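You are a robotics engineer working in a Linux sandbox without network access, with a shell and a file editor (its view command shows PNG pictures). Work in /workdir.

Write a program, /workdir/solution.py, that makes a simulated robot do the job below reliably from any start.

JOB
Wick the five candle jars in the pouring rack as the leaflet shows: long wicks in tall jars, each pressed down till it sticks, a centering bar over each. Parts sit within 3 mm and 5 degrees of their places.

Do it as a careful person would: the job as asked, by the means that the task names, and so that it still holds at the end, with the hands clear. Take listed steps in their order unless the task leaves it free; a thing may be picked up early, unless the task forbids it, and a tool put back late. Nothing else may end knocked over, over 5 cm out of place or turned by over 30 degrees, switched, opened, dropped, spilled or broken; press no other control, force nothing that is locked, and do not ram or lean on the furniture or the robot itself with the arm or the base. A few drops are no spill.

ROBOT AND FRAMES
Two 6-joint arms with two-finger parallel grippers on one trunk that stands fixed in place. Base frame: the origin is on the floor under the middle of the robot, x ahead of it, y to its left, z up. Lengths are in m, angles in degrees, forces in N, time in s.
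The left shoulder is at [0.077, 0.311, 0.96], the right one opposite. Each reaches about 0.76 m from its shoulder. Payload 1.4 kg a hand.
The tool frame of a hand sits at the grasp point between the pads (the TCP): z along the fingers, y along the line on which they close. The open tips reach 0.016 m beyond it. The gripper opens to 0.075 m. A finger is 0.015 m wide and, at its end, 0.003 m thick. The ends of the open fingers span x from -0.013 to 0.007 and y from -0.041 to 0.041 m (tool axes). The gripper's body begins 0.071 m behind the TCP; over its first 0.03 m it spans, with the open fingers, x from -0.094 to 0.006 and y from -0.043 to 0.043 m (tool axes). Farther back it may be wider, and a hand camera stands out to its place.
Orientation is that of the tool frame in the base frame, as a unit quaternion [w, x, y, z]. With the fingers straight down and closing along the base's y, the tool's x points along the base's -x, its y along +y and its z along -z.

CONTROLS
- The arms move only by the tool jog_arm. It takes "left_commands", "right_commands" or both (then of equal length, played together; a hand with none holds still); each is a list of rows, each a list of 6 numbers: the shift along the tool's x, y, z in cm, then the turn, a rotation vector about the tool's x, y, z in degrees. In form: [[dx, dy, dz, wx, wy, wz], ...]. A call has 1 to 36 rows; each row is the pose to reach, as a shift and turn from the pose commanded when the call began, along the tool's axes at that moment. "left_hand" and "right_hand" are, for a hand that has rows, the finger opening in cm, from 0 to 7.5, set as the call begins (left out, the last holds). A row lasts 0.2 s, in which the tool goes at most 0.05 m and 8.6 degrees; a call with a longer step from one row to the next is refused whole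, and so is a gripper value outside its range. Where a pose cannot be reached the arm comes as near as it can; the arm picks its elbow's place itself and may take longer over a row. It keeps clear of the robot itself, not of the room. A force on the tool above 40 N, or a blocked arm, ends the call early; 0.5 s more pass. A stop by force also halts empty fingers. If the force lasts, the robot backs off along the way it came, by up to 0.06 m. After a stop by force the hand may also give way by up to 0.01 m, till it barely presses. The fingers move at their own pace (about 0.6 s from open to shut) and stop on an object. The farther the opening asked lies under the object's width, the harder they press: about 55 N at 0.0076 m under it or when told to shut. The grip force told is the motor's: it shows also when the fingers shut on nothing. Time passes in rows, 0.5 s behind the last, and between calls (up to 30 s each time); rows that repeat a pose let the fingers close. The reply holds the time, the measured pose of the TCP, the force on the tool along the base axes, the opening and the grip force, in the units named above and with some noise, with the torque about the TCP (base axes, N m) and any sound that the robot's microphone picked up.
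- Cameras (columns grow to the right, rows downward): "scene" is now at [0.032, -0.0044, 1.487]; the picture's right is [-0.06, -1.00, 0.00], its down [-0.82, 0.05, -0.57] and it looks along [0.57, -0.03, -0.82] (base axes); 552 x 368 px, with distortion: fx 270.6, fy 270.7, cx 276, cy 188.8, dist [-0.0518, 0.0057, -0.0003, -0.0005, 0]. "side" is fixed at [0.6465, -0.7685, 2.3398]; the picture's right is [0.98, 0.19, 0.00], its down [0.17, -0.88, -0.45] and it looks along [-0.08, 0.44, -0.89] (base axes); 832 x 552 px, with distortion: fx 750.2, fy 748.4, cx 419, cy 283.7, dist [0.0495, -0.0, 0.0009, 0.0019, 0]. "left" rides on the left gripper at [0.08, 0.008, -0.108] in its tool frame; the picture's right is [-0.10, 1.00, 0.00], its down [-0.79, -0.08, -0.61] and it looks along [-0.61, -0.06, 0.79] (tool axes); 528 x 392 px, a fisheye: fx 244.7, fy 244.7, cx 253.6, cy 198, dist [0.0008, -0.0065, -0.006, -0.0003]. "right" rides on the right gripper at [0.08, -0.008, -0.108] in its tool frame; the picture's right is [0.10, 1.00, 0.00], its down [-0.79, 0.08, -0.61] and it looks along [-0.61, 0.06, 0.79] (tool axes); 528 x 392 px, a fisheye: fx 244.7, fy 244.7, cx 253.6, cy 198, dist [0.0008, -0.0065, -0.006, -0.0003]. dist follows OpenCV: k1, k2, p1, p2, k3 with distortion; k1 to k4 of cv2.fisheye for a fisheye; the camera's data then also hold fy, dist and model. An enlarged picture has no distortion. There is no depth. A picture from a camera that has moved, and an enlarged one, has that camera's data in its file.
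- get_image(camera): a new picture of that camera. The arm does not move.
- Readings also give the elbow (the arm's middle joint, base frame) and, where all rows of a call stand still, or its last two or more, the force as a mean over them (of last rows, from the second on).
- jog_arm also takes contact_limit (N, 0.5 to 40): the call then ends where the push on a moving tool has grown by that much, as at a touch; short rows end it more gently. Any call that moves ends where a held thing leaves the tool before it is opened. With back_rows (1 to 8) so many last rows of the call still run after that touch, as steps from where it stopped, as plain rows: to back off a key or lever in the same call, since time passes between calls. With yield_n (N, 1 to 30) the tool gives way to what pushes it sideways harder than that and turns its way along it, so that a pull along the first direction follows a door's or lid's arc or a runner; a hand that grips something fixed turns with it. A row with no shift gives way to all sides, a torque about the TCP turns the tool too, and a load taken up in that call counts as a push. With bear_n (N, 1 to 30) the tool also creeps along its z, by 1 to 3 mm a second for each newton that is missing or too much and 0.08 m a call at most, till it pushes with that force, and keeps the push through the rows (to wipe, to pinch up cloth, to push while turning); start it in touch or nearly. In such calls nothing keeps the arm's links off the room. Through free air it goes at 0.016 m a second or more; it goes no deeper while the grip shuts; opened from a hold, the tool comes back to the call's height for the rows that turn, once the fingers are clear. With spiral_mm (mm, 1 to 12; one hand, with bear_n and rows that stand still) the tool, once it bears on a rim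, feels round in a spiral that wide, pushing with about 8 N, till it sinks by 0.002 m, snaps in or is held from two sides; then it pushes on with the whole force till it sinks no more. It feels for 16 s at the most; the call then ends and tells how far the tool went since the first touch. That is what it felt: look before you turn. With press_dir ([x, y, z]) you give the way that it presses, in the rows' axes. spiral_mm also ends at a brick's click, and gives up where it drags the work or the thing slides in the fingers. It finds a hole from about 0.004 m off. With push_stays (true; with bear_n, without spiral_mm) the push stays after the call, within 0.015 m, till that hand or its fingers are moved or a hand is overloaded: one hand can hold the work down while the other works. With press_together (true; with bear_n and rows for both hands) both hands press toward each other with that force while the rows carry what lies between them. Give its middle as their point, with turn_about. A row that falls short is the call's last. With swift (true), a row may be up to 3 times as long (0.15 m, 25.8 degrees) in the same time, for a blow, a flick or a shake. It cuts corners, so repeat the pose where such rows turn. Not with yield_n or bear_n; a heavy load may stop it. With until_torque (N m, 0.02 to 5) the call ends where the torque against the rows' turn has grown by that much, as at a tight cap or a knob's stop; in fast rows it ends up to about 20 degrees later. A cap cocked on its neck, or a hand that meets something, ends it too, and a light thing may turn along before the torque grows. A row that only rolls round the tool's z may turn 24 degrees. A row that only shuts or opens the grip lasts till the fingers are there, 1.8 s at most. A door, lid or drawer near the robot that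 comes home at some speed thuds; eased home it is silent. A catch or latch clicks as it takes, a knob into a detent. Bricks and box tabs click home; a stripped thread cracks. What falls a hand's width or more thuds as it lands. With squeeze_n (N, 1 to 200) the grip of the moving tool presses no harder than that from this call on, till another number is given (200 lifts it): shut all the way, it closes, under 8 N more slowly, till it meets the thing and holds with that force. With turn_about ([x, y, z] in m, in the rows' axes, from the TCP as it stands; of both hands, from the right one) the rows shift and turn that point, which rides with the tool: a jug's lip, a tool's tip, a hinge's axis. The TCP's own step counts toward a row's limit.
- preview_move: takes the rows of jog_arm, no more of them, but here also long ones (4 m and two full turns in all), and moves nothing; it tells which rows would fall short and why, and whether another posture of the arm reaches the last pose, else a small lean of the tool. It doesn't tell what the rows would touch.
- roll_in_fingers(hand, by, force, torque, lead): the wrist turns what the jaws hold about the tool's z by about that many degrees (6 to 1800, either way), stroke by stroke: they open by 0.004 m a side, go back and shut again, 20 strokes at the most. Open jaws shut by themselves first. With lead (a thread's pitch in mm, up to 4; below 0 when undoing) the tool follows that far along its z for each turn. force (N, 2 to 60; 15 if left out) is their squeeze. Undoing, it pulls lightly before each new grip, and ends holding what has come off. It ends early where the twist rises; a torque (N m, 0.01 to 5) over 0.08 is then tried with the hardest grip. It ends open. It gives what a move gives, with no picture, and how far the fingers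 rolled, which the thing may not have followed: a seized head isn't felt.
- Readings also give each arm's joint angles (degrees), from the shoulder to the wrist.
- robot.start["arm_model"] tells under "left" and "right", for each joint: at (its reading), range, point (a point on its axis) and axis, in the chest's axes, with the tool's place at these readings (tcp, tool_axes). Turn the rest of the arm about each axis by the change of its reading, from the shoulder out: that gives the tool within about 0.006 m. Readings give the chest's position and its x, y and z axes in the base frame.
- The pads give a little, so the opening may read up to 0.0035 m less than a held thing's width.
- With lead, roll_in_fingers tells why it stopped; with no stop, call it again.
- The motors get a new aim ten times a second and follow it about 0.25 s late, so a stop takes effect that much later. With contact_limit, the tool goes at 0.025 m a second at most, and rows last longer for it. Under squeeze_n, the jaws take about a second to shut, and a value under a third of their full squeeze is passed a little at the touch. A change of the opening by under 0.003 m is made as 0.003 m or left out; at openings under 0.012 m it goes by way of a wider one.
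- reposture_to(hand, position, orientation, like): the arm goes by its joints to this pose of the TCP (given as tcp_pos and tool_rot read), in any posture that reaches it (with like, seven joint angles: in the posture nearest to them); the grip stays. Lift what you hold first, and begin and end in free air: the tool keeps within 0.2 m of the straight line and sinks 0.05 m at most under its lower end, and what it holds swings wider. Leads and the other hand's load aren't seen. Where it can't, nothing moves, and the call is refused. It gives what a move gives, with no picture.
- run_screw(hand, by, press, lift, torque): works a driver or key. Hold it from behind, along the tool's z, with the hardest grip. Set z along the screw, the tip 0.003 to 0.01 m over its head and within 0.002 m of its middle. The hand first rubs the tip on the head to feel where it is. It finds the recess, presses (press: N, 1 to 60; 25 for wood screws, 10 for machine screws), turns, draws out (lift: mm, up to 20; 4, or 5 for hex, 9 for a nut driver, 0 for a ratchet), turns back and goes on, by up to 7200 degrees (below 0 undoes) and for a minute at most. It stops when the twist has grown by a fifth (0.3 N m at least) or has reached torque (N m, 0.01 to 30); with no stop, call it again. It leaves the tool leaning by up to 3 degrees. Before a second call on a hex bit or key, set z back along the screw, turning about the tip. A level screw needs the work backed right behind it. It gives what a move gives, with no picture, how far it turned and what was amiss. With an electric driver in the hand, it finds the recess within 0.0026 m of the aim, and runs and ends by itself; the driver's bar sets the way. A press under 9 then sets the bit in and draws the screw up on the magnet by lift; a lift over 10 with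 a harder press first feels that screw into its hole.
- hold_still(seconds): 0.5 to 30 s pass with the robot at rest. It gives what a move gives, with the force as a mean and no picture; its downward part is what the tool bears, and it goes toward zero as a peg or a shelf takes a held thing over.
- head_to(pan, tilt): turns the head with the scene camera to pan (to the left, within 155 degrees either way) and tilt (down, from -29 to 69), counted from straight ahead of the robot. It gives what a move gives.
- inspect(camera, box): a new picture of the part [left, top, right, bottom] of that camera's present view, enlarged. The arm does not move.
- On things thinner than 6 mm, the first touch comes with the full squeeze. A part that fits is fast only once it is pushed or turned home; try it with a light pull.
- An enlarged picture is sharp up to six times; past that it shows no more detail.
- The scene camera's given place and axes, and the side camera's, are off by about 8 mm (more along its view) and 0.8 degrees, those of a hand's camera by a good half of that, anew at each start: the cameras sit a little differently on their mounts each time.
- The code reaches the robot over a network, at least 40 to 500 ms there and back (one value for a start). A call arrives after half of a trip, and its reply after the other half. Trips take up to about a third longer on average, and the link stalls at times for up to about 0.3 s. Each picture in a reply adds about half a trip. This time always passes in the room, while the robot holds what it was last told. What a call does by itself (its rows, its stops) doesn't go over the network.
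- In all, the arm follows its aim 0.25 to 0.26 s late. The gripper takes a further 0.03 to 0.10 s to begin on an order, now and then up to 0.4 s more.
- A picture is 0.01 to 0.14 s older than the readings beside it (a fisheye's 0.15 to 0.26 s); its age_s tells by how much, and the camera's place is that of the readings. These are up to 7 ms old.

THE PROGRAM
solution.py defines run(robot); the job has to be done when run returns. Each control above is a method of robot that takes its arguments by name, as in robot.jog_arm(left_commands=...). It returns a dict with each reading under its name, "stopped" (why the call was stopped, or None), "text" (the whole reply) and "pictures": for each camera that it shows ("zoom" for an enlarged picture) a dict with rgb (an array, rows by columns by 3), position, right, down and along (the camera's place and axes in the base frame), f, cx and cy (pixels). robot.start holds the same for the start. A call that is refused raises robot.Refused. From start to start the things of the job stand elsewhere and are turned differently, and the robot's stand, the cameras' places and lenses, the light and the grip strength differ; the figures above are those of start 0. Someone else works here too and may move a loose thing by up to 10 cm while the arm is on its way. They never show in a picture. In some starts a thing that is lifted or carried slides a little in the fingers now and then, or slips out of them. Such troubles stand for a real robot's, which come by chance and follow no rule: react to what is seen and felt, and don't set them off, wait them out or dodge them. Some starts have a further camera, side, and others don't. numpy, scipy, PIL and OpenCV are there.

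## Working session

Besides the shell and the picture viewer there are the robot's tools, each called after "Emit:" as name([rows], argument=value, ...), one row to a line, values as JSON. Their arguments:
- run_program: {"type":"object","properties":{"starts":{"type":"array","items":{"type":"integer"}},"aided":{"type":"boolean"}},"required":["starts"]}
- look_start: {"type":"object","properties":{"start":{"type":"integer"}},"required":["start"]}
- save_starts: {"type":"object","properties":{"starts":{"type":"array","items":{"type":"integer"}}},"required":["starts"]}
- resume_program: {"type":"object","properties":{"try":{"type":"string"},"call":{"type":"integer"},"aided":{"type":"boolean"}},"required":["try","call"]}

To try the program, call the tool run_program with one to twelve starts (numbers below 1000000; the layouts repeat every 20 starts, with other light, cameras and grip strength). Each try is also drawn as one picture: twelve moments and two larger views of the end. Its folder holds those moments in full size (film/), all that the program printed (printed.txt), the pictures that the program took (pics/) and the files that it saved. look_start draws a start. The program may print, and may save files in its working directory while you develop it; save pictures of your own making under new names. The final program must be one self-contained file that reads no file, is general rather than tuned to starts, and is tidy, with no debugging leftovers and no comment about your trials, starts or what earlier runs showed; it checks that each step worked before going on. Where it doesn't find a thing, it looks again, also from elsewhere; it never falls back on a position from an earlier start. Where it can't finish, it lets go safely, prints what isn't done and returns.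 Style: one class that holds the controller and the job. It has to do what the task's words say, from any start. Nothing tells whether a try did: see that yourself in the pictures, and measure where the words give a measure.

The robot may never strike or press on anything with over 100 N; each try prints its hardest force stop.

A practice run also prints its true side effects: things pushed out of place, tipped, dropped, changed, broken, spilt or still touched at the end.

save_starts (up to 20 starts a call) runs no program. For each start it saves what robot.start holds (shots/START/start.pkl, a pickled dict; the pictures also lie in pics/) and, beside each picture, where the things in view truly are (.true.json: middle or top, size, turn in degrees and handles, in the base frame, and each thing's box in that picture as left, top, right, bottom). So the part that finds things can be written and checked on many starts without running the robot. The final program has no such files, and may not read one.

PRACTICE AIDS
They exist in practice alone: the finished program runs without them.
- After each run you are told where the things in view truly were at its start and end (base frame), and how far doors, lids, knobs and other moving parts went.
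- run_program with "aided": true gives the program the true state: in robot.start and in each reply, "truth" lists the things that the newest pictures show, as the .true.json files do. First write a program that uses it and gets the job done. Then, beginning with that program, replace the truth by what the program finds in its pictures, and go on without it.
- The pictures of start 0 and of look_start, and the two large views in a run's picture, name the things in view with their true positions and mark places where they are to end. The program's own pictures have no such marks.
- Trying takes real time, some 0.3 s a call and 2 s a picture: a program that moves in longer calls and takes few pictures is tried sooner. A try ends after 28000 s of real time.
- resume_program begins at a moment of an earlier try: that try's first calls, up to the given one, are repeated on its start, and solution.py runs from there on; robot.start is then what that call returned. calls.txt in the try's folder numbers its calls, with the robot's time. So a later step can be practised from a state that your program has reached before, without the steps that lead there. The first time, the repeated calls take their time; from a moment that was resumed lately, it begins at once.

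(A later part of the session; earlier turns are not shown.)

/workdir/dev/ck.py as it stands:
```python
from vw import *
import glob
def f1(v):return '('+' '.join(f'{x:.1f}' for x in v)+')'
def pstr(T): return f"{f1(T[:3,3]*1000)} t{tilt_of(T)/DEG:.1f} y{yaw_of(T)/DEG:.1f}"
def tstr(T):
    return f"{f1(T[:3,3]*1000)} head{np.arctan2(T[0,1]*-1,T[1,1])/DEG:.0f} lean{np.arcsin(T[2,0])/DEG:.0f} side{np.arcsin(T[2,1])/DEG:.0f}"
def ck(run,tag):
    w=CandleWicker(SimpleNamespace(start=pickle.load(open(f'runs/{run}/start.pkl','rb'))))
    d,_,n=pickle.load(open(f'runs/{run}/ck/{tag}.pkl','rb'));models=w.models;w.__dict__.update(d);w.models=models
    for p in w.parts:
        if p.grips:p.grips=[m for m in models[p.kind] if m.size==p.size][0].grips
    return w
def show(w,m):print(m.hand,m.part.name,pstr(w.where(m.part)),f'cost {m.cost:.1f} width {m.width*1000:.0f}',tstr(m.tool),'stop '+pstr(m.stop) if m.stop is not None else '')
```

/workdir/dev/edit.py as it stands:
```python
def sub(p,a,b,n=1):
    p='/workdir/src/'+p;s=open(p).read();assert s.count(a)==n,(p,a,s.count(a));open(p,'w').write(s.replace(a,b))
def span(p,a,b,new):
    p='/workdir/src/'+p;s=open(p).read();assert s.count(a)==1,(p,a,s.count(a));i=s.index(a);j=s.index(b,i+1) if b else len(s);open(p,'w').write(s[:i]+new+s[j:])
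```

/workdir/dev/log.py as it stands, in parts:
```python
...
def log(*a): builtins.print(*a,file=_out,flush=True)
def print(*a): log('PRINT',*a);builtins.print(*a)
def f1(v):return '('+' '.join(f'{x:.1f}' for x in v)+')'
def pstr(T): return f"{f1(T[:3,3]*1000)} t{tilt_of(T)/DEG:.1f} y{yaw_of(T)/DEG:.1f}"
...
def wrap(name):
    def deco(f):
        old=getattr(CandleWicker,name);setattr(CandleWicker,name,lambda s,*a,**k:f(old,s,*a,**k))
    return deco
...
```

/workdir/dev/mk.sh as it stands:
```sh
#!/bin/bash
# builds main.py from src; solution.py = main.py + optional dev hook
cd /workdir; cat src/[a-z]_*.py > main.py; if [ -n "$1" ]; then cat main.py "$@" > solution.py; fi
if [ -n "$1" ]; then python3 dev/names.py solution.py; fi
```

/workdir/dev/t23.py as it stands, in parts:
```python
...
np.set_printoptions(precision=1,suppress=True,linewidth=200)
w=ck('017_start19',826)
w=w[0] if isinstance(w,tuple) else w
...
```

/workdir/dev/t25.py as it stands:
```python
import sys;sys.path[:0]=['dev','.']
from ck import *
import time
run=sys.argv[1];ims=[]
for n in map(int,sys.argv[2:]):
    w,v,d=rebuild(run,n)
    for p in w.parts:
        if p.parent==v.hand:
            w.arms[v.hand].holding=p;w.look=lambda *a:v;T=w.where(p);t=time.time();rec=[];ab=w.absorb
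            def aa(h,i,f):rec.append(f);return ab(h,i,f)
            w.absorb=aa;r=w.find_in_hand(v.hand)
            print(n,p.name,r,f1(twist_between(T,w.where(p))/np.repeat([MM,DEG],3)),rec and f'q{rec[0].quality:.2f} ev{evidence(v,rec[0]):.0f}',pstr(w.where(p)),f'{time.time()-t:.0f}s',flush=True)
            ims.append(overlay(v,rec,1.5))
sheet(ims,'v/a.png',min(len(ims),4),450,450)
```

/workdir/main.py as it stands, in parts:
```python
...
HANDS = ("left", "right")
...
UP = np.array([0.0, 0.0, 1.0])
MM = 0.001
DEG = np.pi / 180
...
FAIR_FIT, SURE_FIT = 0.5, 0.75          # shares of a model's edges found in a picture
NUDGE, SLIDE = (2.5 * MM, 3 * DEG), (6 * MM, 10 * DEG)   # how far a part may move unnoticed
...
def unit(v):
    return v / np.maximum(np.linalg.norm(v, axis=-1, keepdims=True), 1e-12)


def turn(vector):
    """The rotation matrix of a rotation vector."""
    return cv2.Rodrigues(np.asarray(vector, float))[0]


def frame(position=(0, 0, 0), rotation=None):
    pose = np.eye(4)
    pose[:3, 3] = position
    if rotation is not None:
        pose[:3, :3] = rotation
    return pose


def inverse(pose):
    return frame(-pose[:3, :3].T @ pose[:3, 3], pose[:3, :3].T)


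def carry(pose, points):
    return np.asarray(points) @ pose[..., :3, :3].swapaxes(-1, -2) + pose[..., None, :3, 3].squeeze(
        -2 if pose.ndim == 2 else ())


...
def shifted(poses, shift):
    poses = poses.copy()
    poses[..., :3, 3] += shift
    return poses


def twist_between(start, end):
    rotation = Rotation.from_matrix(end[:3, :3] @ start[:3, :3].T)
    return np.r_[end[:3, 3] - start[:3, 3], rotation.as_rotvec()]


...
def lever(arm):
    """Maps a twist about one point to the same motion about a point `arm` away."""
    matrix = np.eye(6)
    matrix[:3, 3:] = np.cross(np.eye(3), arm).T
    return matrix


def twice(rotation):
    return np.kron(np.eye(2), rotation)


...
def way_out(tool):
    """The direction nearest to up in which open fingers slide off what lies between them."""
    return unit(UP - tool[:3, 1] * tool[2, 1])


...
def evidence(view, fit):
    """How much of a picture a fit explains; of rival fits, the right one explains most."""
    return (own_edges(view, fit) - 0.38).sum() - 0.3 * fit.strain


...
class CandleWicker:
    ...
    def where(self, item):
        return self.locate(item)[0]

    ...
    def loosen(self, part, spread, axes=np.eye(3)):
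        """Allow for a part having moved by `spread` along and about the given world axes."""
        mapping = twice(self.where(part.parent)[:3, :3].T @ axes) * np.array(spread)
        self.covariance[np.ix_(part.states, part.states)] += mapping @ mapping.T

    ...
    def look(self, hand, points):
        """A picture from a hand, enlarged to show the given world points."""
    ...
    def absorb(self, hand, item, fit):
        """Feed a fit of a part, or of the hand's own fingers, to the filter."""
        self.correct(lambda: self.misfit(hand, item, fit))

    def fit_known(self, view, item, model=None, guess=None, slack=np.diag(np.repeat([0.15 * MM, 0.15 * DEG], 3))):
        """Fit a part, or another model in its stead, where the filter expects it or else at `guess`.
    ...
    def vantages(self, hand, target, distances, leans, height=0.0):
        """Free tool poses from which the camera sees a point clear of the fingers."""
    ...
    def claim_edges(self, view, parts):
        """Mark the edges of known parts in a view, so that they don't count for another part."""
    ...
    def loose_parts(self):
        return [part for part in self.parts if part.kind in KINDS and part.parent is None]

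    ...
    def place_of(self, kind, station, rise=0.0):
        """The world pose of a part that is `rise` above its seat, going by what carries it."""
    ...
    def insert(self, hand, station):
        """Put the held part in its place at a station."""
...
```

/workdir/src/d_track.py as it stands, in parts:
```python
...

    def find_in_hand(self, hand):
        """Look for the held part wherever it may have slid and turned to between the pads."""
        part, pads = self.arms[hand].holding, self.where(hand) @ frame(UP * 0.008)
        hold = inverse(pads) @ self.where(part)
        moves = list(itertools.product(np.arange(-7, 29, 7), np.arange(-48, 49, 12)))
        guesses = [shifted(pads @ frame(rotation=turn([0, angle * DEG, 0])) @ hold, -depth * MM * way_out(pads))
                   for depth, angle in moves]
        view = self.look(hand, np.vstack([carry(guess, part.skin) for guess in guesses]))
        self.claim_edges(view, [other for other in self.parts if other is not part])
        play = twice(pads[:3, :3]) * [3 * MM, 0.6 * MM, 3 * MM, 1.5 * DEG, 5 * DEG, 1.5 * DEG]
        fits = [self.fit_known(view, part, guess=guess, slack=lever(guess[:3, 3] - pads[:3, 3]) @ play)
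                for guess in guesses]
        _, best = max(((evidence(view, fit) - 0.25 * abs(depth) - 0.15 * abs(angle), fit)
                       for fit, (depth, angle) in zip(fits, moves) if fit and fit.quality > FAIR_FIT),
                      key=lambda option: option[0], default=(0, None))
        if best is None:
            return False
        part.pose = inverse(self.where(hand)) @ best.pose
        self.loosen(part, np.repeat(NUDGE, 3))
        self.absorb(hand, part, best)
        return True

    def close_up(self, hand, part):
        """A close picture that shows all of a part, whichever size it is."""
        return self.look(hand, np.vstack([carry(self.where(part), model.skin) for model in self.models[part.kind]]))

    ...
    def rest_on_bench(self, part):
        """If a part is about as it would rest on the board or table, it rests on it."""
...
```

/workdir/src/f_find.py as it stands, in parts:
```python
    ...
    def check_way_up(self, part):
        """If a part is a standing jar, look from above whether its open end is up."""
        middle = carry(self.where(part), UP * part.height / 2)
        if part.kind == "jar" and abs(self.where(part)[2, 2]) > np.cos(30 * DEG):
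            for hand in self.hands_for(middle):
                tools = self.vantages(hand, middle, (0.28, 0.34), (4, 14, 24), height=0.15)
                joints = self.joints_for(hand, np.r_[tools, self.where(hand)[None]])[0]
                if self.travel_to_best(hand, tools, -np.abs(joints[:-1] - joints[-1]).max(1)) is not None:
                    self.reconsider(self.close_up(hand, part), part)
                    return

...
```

```bash
cd /workdir && export OMP_NUM_THREADS=1 && python dev/t25.py 015_start10 551 552 > /dev/null; python - <<'E'
import cv2,numpy as np
a=cv2.imread('v/a.png');b=cv2.imread('v/b.png');a=np.pad(a,((0,0),(0,b.shape[1]-a.shape[1]),(0,0)))
cv2.imwrite('v/a.png',np.vstack([a,b]))
E
grep -n "view 551" -B22 -A12 runs/015_start10/out.txt | grep -v "err (" | cut -c1-180
```

```text
5287-    jog right n18  t3069 at (290.9 -439.5 969.0) lag (1.6 0.3 -1.3) (0.2 0.0 0.5) F (2.0 -0.8 0.6) w 0.0751 
5288-    jog left n31  t3077 at (441.0 48.0 902.4) lag (0.0 0.9 2.5) (-0.3 -0.3 -0.2) F (4.9 -1.8 1.0) w 0.0173 
5289-  CHECK_LENGTH left tall wick [4889s t3077]
5290-    view 548 left f1457 grain 0.026 call 2005
5291-      tall wick: True q0.82/s3/v0.42 d (0.0 -0.2 -0.2) (0.1 0.0 -0.0) now (440.3 46.3 760.8) t0.7 y-16.0
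5292-    jog left n2  t3079 at (441.5 46.5 880.9) lag (1.0 0.2 4.0) (-0.3 -0.6 -0.1) F (-1.9 0.9 0.7) w 0.0173 
5294-    jog left n1  t3080 at (440.5 46.6 876.3) lag (0.5 0.2 2.4) (-0.1 -0.4 -0.2) F (-0.6 0.2 0.0) w 0.0173 
5296-    view 549 left f1502 grain 0.029 call 2008
5297-      tall wick: True q0.89/s2/v0.38 d (0.0 0.2 0.1) (0.1 -0.0 -0.0) now (440.3 46.4 760.9) t0.6 y-16.0
5298-    jog left n2  t3082 at (440.7 46.6 855.5) lag (0.7 0.2 4.0) (-0.2 -0.4 -0.1) F (0.2 0.4 1.1) w 0.0173 
5300-    view 550 left f1480 grain 0.030 call 2010
5301-      tall wick: True q0.93/s0/v0.34 d (0.0 0.0 0.0) (0.0 -0.0 -0.0) now (440.3 46.4 760.9) t0.6 y-16.0
5302-    jog left n1  t3084 at (440.7 46.8 854.9) lag (0.6 0.3 3.4) (-0.2 -0.4 -0.1) F (-0.1 -0.7 1.3) w 0.0173 
5304-    jog left n1 {'left_hand': 0, 'squeeze_n': 200} t3085 at (440.5 46.9 854.4) lag (0.4 0.4 2.9) (-0.2 -0.2 -0.2) F (-2.0 -0.4 0.4) w 0.0016 
5305-  -> pick True
5306-  LIFT left [4900s t3085]
5307-    jog left n12  t3088 at (440.9 47.7 934.7) lag (-0.8 1.9 -5.4) (0.4 0.8 0.1) F (7.0 -3.6 0.3) w 0.0016 
5309:    view 551 left f1462 grain 0.026 call 2014
5310-      tall wick: True q0.58/s3/v0.73 q0.59/s1/v0.71 q0.42/s4/v1.00 d (-0.0 1.6 0.4) (-0.4 0.6 0.0) now (439.6 47.4 841.2) t1.5 y-16.0
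5311-  PUT_DOWN left (278.0 69.0 750.0) t0.0 y0.0 [4910s t3088]
5312-  BRING tall wick rise 91.2 0.0200 [4910s t3088]
5313-  TRAVEL left (280.7 70.1 863.1) head-150 lean-0 side-0 [4910s t3088]
5314-    jog left n3  t3092 at (459.2 35.5 952.2) lag (-3.4 1.7 -2.7) (0.5 0.6 -0.0) F (-3.2 1.2 -2.0) w 0.0016 
5315-    jog left n35  t3101 at (279.9 70.4 950.3) lag (-1.0 0.4 -2.7) (0.2 0.3 0.4) F (0.4 -1.5 -0.3) w 0.0016 
5316-    jog left n5  t3102 at (280.2 70.6 861.9) lag (-0.5 0.5 -1.2) (0.6 0.1 0.3) F (0.4 0.9 0.1) w 0.0016 
5317-    view 552 left f1449 grain 0.026 call 2019
5318-      tall wick: True q0.56/s1/v0.73 q0.55/s0/v0.73 q0.57/s11/v1.00 d (0.1 0.1 0.1) (0.1 -0.1 -0.0) now (279.3 69.6 769.2) t0.7 y120.3
5319-  SINK tall wick rise 20.0 0.0080 0.0060 0.0020 [4932s t3102]
5320-    jog left n3  t3106 at (280.6 69.3 857.7) lag (-0.2 -0.9 0.6) (-0.0 -0.1 0.1) F (0.3 -0.7 0.2) w 0.0016 
```

View /workdir/v/a.png

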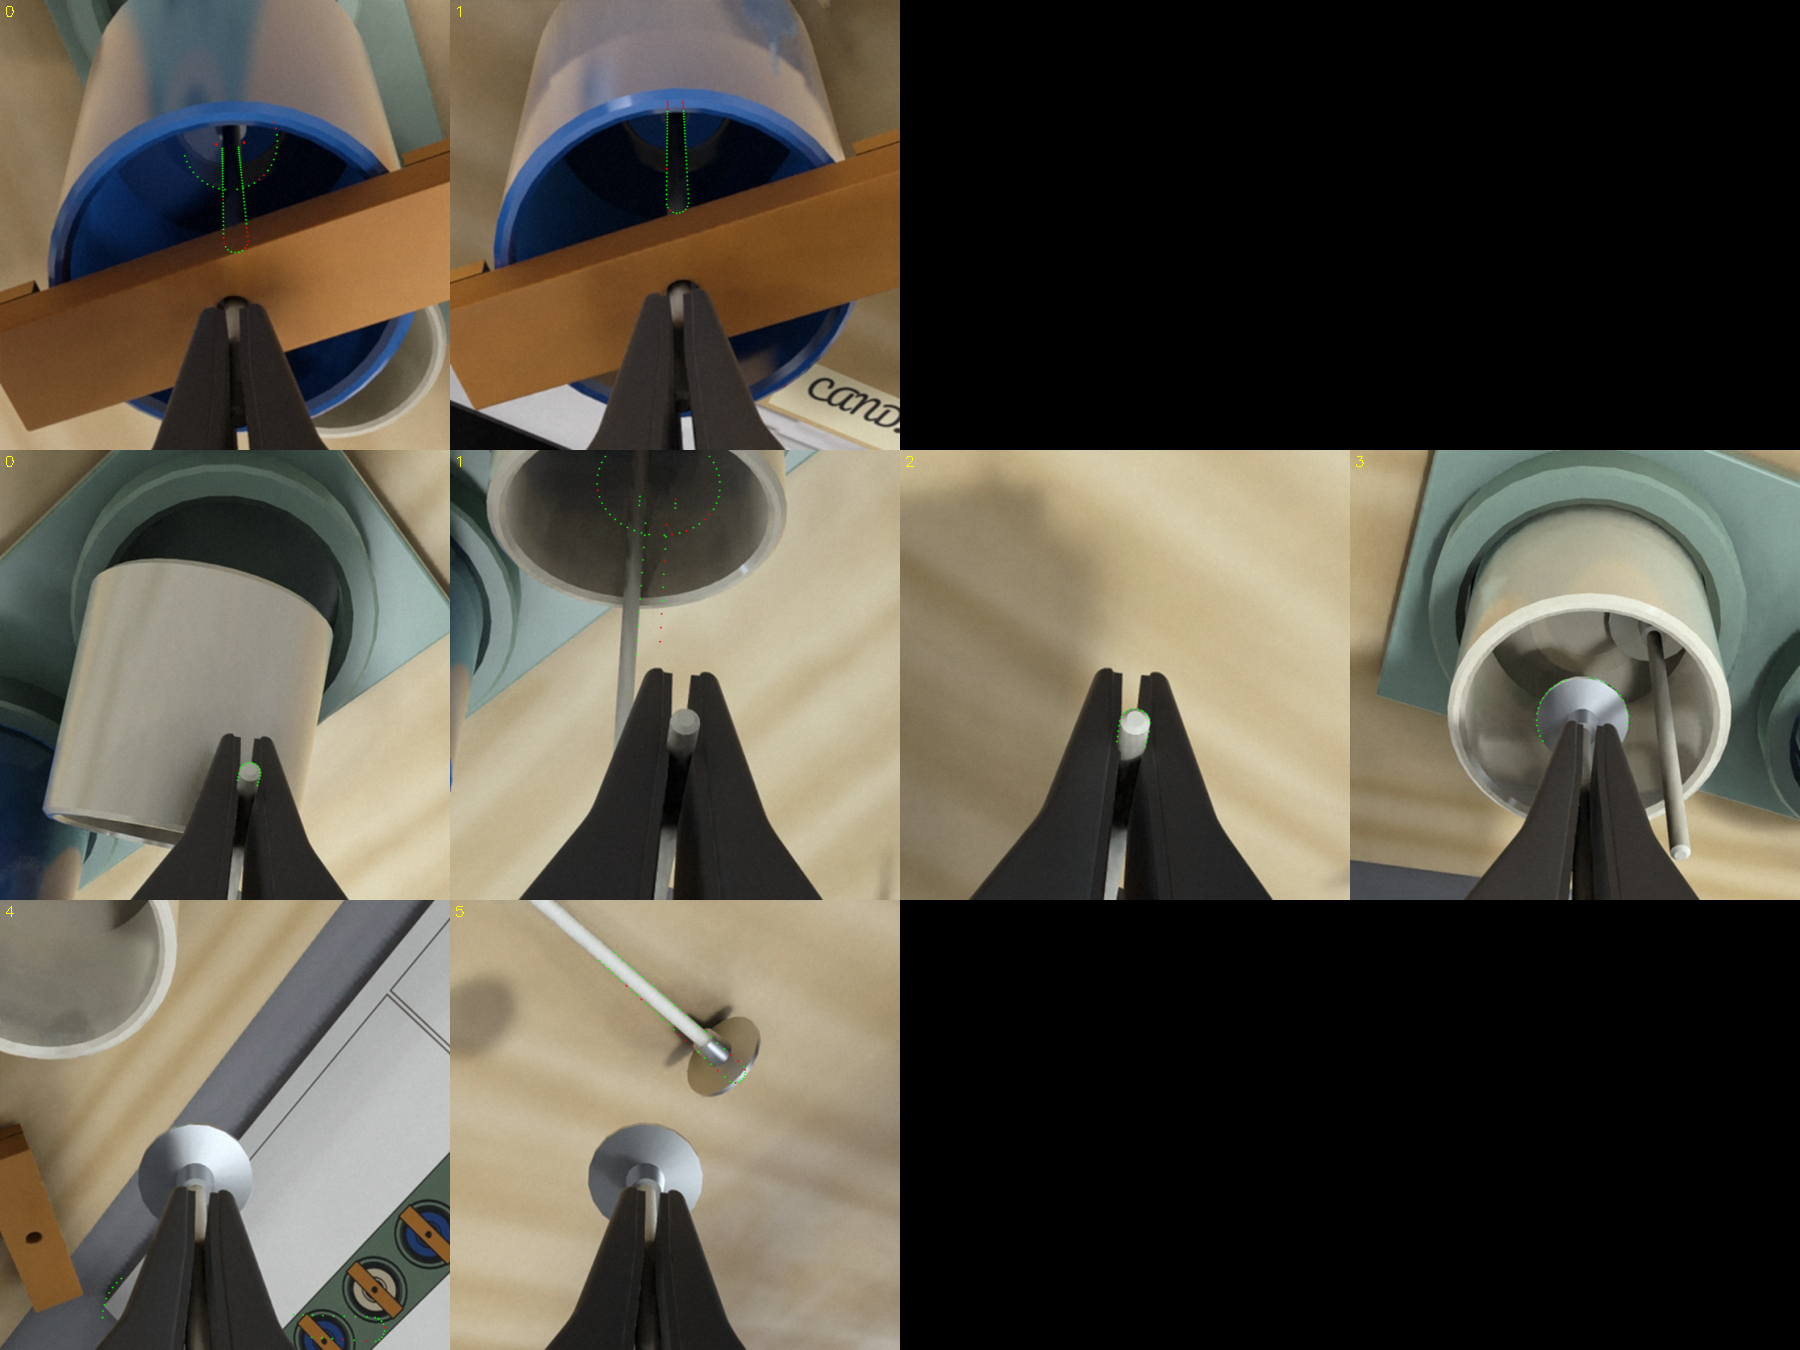

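```bash
cd /workdir && export OMP_NUM_THREADS=1 && cat > dev/e1.py <<'E'
import sys;sys.path.insert(0,'dev')
from edit import *
span('d_track.py','    def find_in_hand(','    def close_up(','''    def find_in_hand(self, hand):
        """Look for the held part wherever it may have slid and turned to between the pads."""
        part, pads = self.arms[hand].holding, self.where(hand) @ frame(UP * 0.008)
        hold, guesses = inverse(pads) @ self.where(part), []
        for depth, angle in itertools.product(range(-7, 29, 7), range(-48, 49, 12)):
            guess = shifted(pads @ frame(rotation=turn([0, angle * DEG, 0])) @ hold, -depth * MM * way_out(pads))
            if np.linalg.norm(carry(inverse(pads) @ guess, part.skin)[:, ::2], axis=1).min() < 0.011:
                guesses.append((guess, 6 * bool(depth or angle) + abs(depth) / 4 + abs(angle) / 7))
        view = self.look(hand, np.vstack([carry(guess, part.skin) for guess, _ in guesses] + [pads[:3, 3]]))
        self.claim_edges(view, [other for other in self.parts if other is not part])
        play = twice(pads[:3, :3]) * [3 * MM, 0.6 * MM, 3 * MM, 1.5 * DEG, 5 * DEG, 1.5 * DEG]
        best, most = None, 0
        for guess, doubt in guesses:
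            fit = self.fit_known(view, part, guess=guess, slack=lever(guess[:3, 3] - pads[:3, 3]) @ play)
            if fit and fit.quality > FAIR_FIT and evidence(view, fit) - doubt > most:
                best, most = fit, evidence(view, fit) - doubt
        if best is not None:
            part.pose = inverse(self.where(hand)) @ best.pose
            self.loosen(part, np.repeat(NUDGE, 3))
            self.absorb(hand, part, best)
        return best is not None

''')
E
python dev/e1.py && cat >> dev/log.py <<'E'
@wrap('find_in_hand')
def _(old,s,hand):
    p=s.arms[hand].holding;T=s.where(p);r=old(s,hand);log('  FIND_IN_HAND',p.name,r,f1(twist_between(T,s.where(p))/np.repeat([MM,DEG],3)));return r
@wrap('reconsider')
def _(old,s,view,part):
    a=part.name,pstr(s.where(part));rec=[];m=s.match
    def mm(*x):
        f=m(*x);rec.append(f);return f
    s.match=mm
    try:old(s,view,part)
    finally:del s.match
    b=part.name,pstr(s.where(part));log('      reconsider',*a,[f and f'{evidence(view,f):.0f}/{f.quality:.2f}' for f in rec])
    if a!=b:log('  CHANGED',*a,'->',*b)
E
sed -i "s/\"verify\",\"forget\"/\"verify\",\"forget\",\"check_way_up\"/" dev/log.py; bash dev/mk.sh dev/log.py && python dev/t25.py 017_start25 108 && python dev/t25.py 016_start7 144 && python - <<'E'
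import sys;sys.path[:0]=['dev','.']
from ck import *
w=ck('017_start27','survey')
for p in w.loose_parts():
    a=pstr(w.where(p));w.rest_on_bench(p);print(p.name,a,pstr(w.where(p)),p.flat)
j=[p for p in w.loose_parts() if p.kind=='jar'][0]
for h in HANDS:
  for st in range(5):
    mid=w.place_of('jar',st)[:3,3]+UP*.03;t=w.vantages(h,mid,(.28,.34),(4,14,24),height=.15);print(h,st,len(t),(np.arccos(unit((t@w.arms[h].mount)[:,:3,3]-mid)[:,2])/DEG).max(initial=0))
E
```

```text
108 tall jar True (1.8 -0.3 -21.3 -0.1 -0.4 0.0) q0.90 ev106 (485.0 376.9 751.3) t0.1 y-152.6 32s
144 short wick True (-1.7 -1.1 1.5 0.7 -1.2 1.0) q0.66 ev19 (611.8 -253.5 833.6) t3.3 y163.8 28s
bar (544.1 -367.8 750.0) t0.1 y12.5 (544.1 -367.8 750.0) t0.1 y12.5 True
bar (536.1 -424.0 750.1) t0.1 y41.7 (536.1 -424.0 750.1) t0.0 y41.7 False
bar (463.8 -363.1 750.0) t0.1 y155.3 (463.8 -363.1 750.0) t0.1 y155.3 True
bar (351.8 -335.2 750.1) t0.1 y5.1 (351.9 -335.2 750.1) t0.0 y5.1 False
short jar (690.3 -238.5 751.8) t34.1 y-179.3 (690.3 -238.5 751.8) t34.1 y-179.3 False
short wick (404.1 -32.1 750.1) t0.1 y-12.3 (404.1 -32.1 750.1) t0.0 y-12.3 True
tall wick (405.1 -87.2 750.0) t0.1 y3.6 (405.1 -87.2 750.0) t0.1 y3.6 True
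tall wick (406.3 -142.0 750.1) t0.1 y48.1 (406.3 -142.0 750.0) t0.0 y48.1 True
short jar (511.6 194.3 750.0) t0.1 y89.3 (511.6 194.2 750.0) t0.1 y89.3 True
bar (286.0 59.5 753.0) t179.7 y97.5 (286.1 59.4 752.8) t180.0 y97.5 False
short wick (401.8 77.8 750.1) t0.0 y15.2 (401.8 77.8 750.1) t0.0 y15.2 True
tall jar (416.1 159.2 750.0) t0.1 y-164.7 (416.1 159.2 750.0) t0.0 y-164.7 True
short wick (403.0 22.9 750.1) t0.1 y46.8 (403.0 22.9 750.1) t0.1 y46.8 True
short jar (635.9 294.5 750.1) t0.1 y58.8 (635.9 294.4 750.0) t0.1 y58.8 False
tall jar (543.6 320.9 746.5) t19.2 y-90.8 (543.6 320.9 746.5) t19.2 y-90.8 False
short jar (331.8 264.4 749.9) t0.1 y-171.8 (331.8 264.4 750.0) t0.1 y-171.8 False
left 0 0 0.0
left 1 0 0.0
left 2 0 0.0
left 3 0 0.0
left 4 12 38.00000000000003
right 0 8 38.00000000000003
right 1 10 38.00000000000003
right 2 8 38.00000000000003
right 3 5 38.00000000000003
right 4 0 0.0
```

```bash
cd /workdir && export OMP_NUM_THREADS=1 && python - <<'E'
import sys;sys.path[:0]=['dev','.']
from edit import *
sub('f_find.py','(0.28, 0.34), (4, 14, 24), height=0.15)','(0.24, 0.3), (-24, -14, -4, 6), height=0.13)')
from ck import *
for run in ('017_start27','017_start19','016_start5','017_start76'):
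  w=ck(run,'survey');print(w.where(w.rack)[:3,3])
  for h in HANDS:
    r=[]
    for st in range(5):
        mid=w.place_of('jar',st)[:3,3]+UP*.03;t=w.vantages(h,mid,(.24,.3),(-24,-14,-4,6),height=.13);r.append((len(t),round((np.arccos(unit((t@w.arms[h].mount)[:,:3,3]-mid)[:,2].clip(-1,1))/DEG).max(initial=0))))
    print(h,r)
E
bash dev/mk.sh dev/log.py
```

```text
[ 0.57 -0.1   0.75]
left [(0, 0), (0, 0), (0, 0), (1, 10), (5, 10)]
right [(2, 10), (3, 10), (2, 10), (1, 10), (0, 0)]
[ 0.52 -0.1   0.75]
left [(0, 0), (0, 0), (0, 0), (1, 10), (4, 10)]
right [(42, 20), (21, 20), (10, 10), (4, 10), (0, 0)]
[0.59 0.07 0.75]
left [(0, 0), (0, 0), (2, 10), (4, 10), (7, 10)]
right [(1, 10), (0, 0), (0, 0), (0, 0), (0, 0)]
[0.59 0.02 0.75]
left [(0, 0), (0, 0), (0, 0), (1, 10), (4, 10)]
right [(4, 10), (2, 10), (0, 0), (0, 0), (0, 0)]
```

```bash
cd /workdir && export OMP_NUM_THREADS=1 && python - <<'E'
import sys;sys.path[:0]=['dev','.']
from edit import *
sub('f_find.py','(0.24, 0.3), (-24, -14, -4, 6), height=0.13)','(0.21, 0.25, 0.3), (-24, -14, -4, 4, 11), height=0.11)')
from ck import *
for run in ('017_start27','017_start19','016_start5','017_start76'):
  w=ck(run,'survey');print(w.where(w.rack)[:3,3])
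  for h in HANDS:
    r=[]
    for st in range(5):
        mid=w.place_of('jar',st)[:3,3]+UP*.03;t=w.vantages(h,mid,(.21,.25,.3),(-24,-14,-4,4,11),height=.11);r.append((len(t),round((np.arccos(unit((t@w.arms[h].mount)[:,:3,3]-mid)[:,2].clip(-1,1))/DEG).max(initial=0))))
    print(h,r)
E
bash dev/mk.sh dev/log.py
```

```text
[ 0.57 -0.1   0.75]
left [(0, 0), (0, 0), (0, 0), (1, 10), (11, 10)]
right [(4, 10), (6, 10), (4, 10), (2, 10), (0, 0)]
[ 0.52 -0.1   0.75]
left [(0, 0), (0, 0), (0, 0), (2, 10), (6, 10)]
right [(113, 25), (72, 25), (17, 18), (6, 10), (0, 0)]
[0.59 0.07 0.75]
left [(0, 0), (0, 0), (4, 10), (7, 10), (12, 10)]
right [(2, 10), (0, 0), (0, 0), (0, 0), (0, 0)]
[0.59 0.02 0.75]
left [(0, 0), (0, 0), (0, 0), (2, 10), (8, 10)]
right [(7, 10), (3, 10), (0, 0), (0, 0), (0, 0)]
```

```bash
cd /workdir && export OMP_NUM_THREADS=1 && python - <<'E'
import sys;sys.path[:0]=['dev','.']
from edit import *
sub('f_find.py','(0.21, 0.25, 0.3), (-24, -14, -4, 4, 11), height=0.11)','(0.22, 0.28), range(-38, 11, 8), height=0.11)')
from ck import *
for run in ('017_start27','017_start19','016_start5','017_start76'):
  w=ck(run,'survey');print(w.where(w.rack)[:3,3])
  for h in HANDS:
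    r=[]
    for st in range(5):
        mid=w.place_of('jar',st)[:3,3]+UP*.03;t=w.vantages(h,mid,(.22,.28),range(-38,11,8),height=.11);r.append((len(t),round((np.arccos(unit((t@w.arms[h].mount)[:,:3,3]-mid)[:,2].clip(-1,1))/DEG).max(initial=0))))
    print(h,r)
E
bash dev/mk.sh dev/log.py
```

```text
[ 0.57 -0.1   0.75]
left [(0, 0), (0, 0), (0, 0), (4, 24), (15, 24)]
right [(9, 24), (9, 24), (7, 24), (4, 24), (2, 24)]
[ 0.52 -0.1   0.75]
left [(0, 0), (0, 0), (2, 24), (5, 24), (11, 24)]
right [(85, 24), (65, 24), (25, 24), (10, 24), (3, 24)]
[0.59 0.07 0.75]
left [(0, 0), (0, 0), (6, 24), (13, 24), (19, 24)]
right [(6, 24), (0, 0), (0, 0), (0, 0), (0, 0)]
[0.59 0.02 0.75]
left [(0, 0), (0, 0), (2, 24), (7, 24), (12, 24)]
right [(12, 24), (6, 24), (0, 0), (0, 0), (0, 0)]
```

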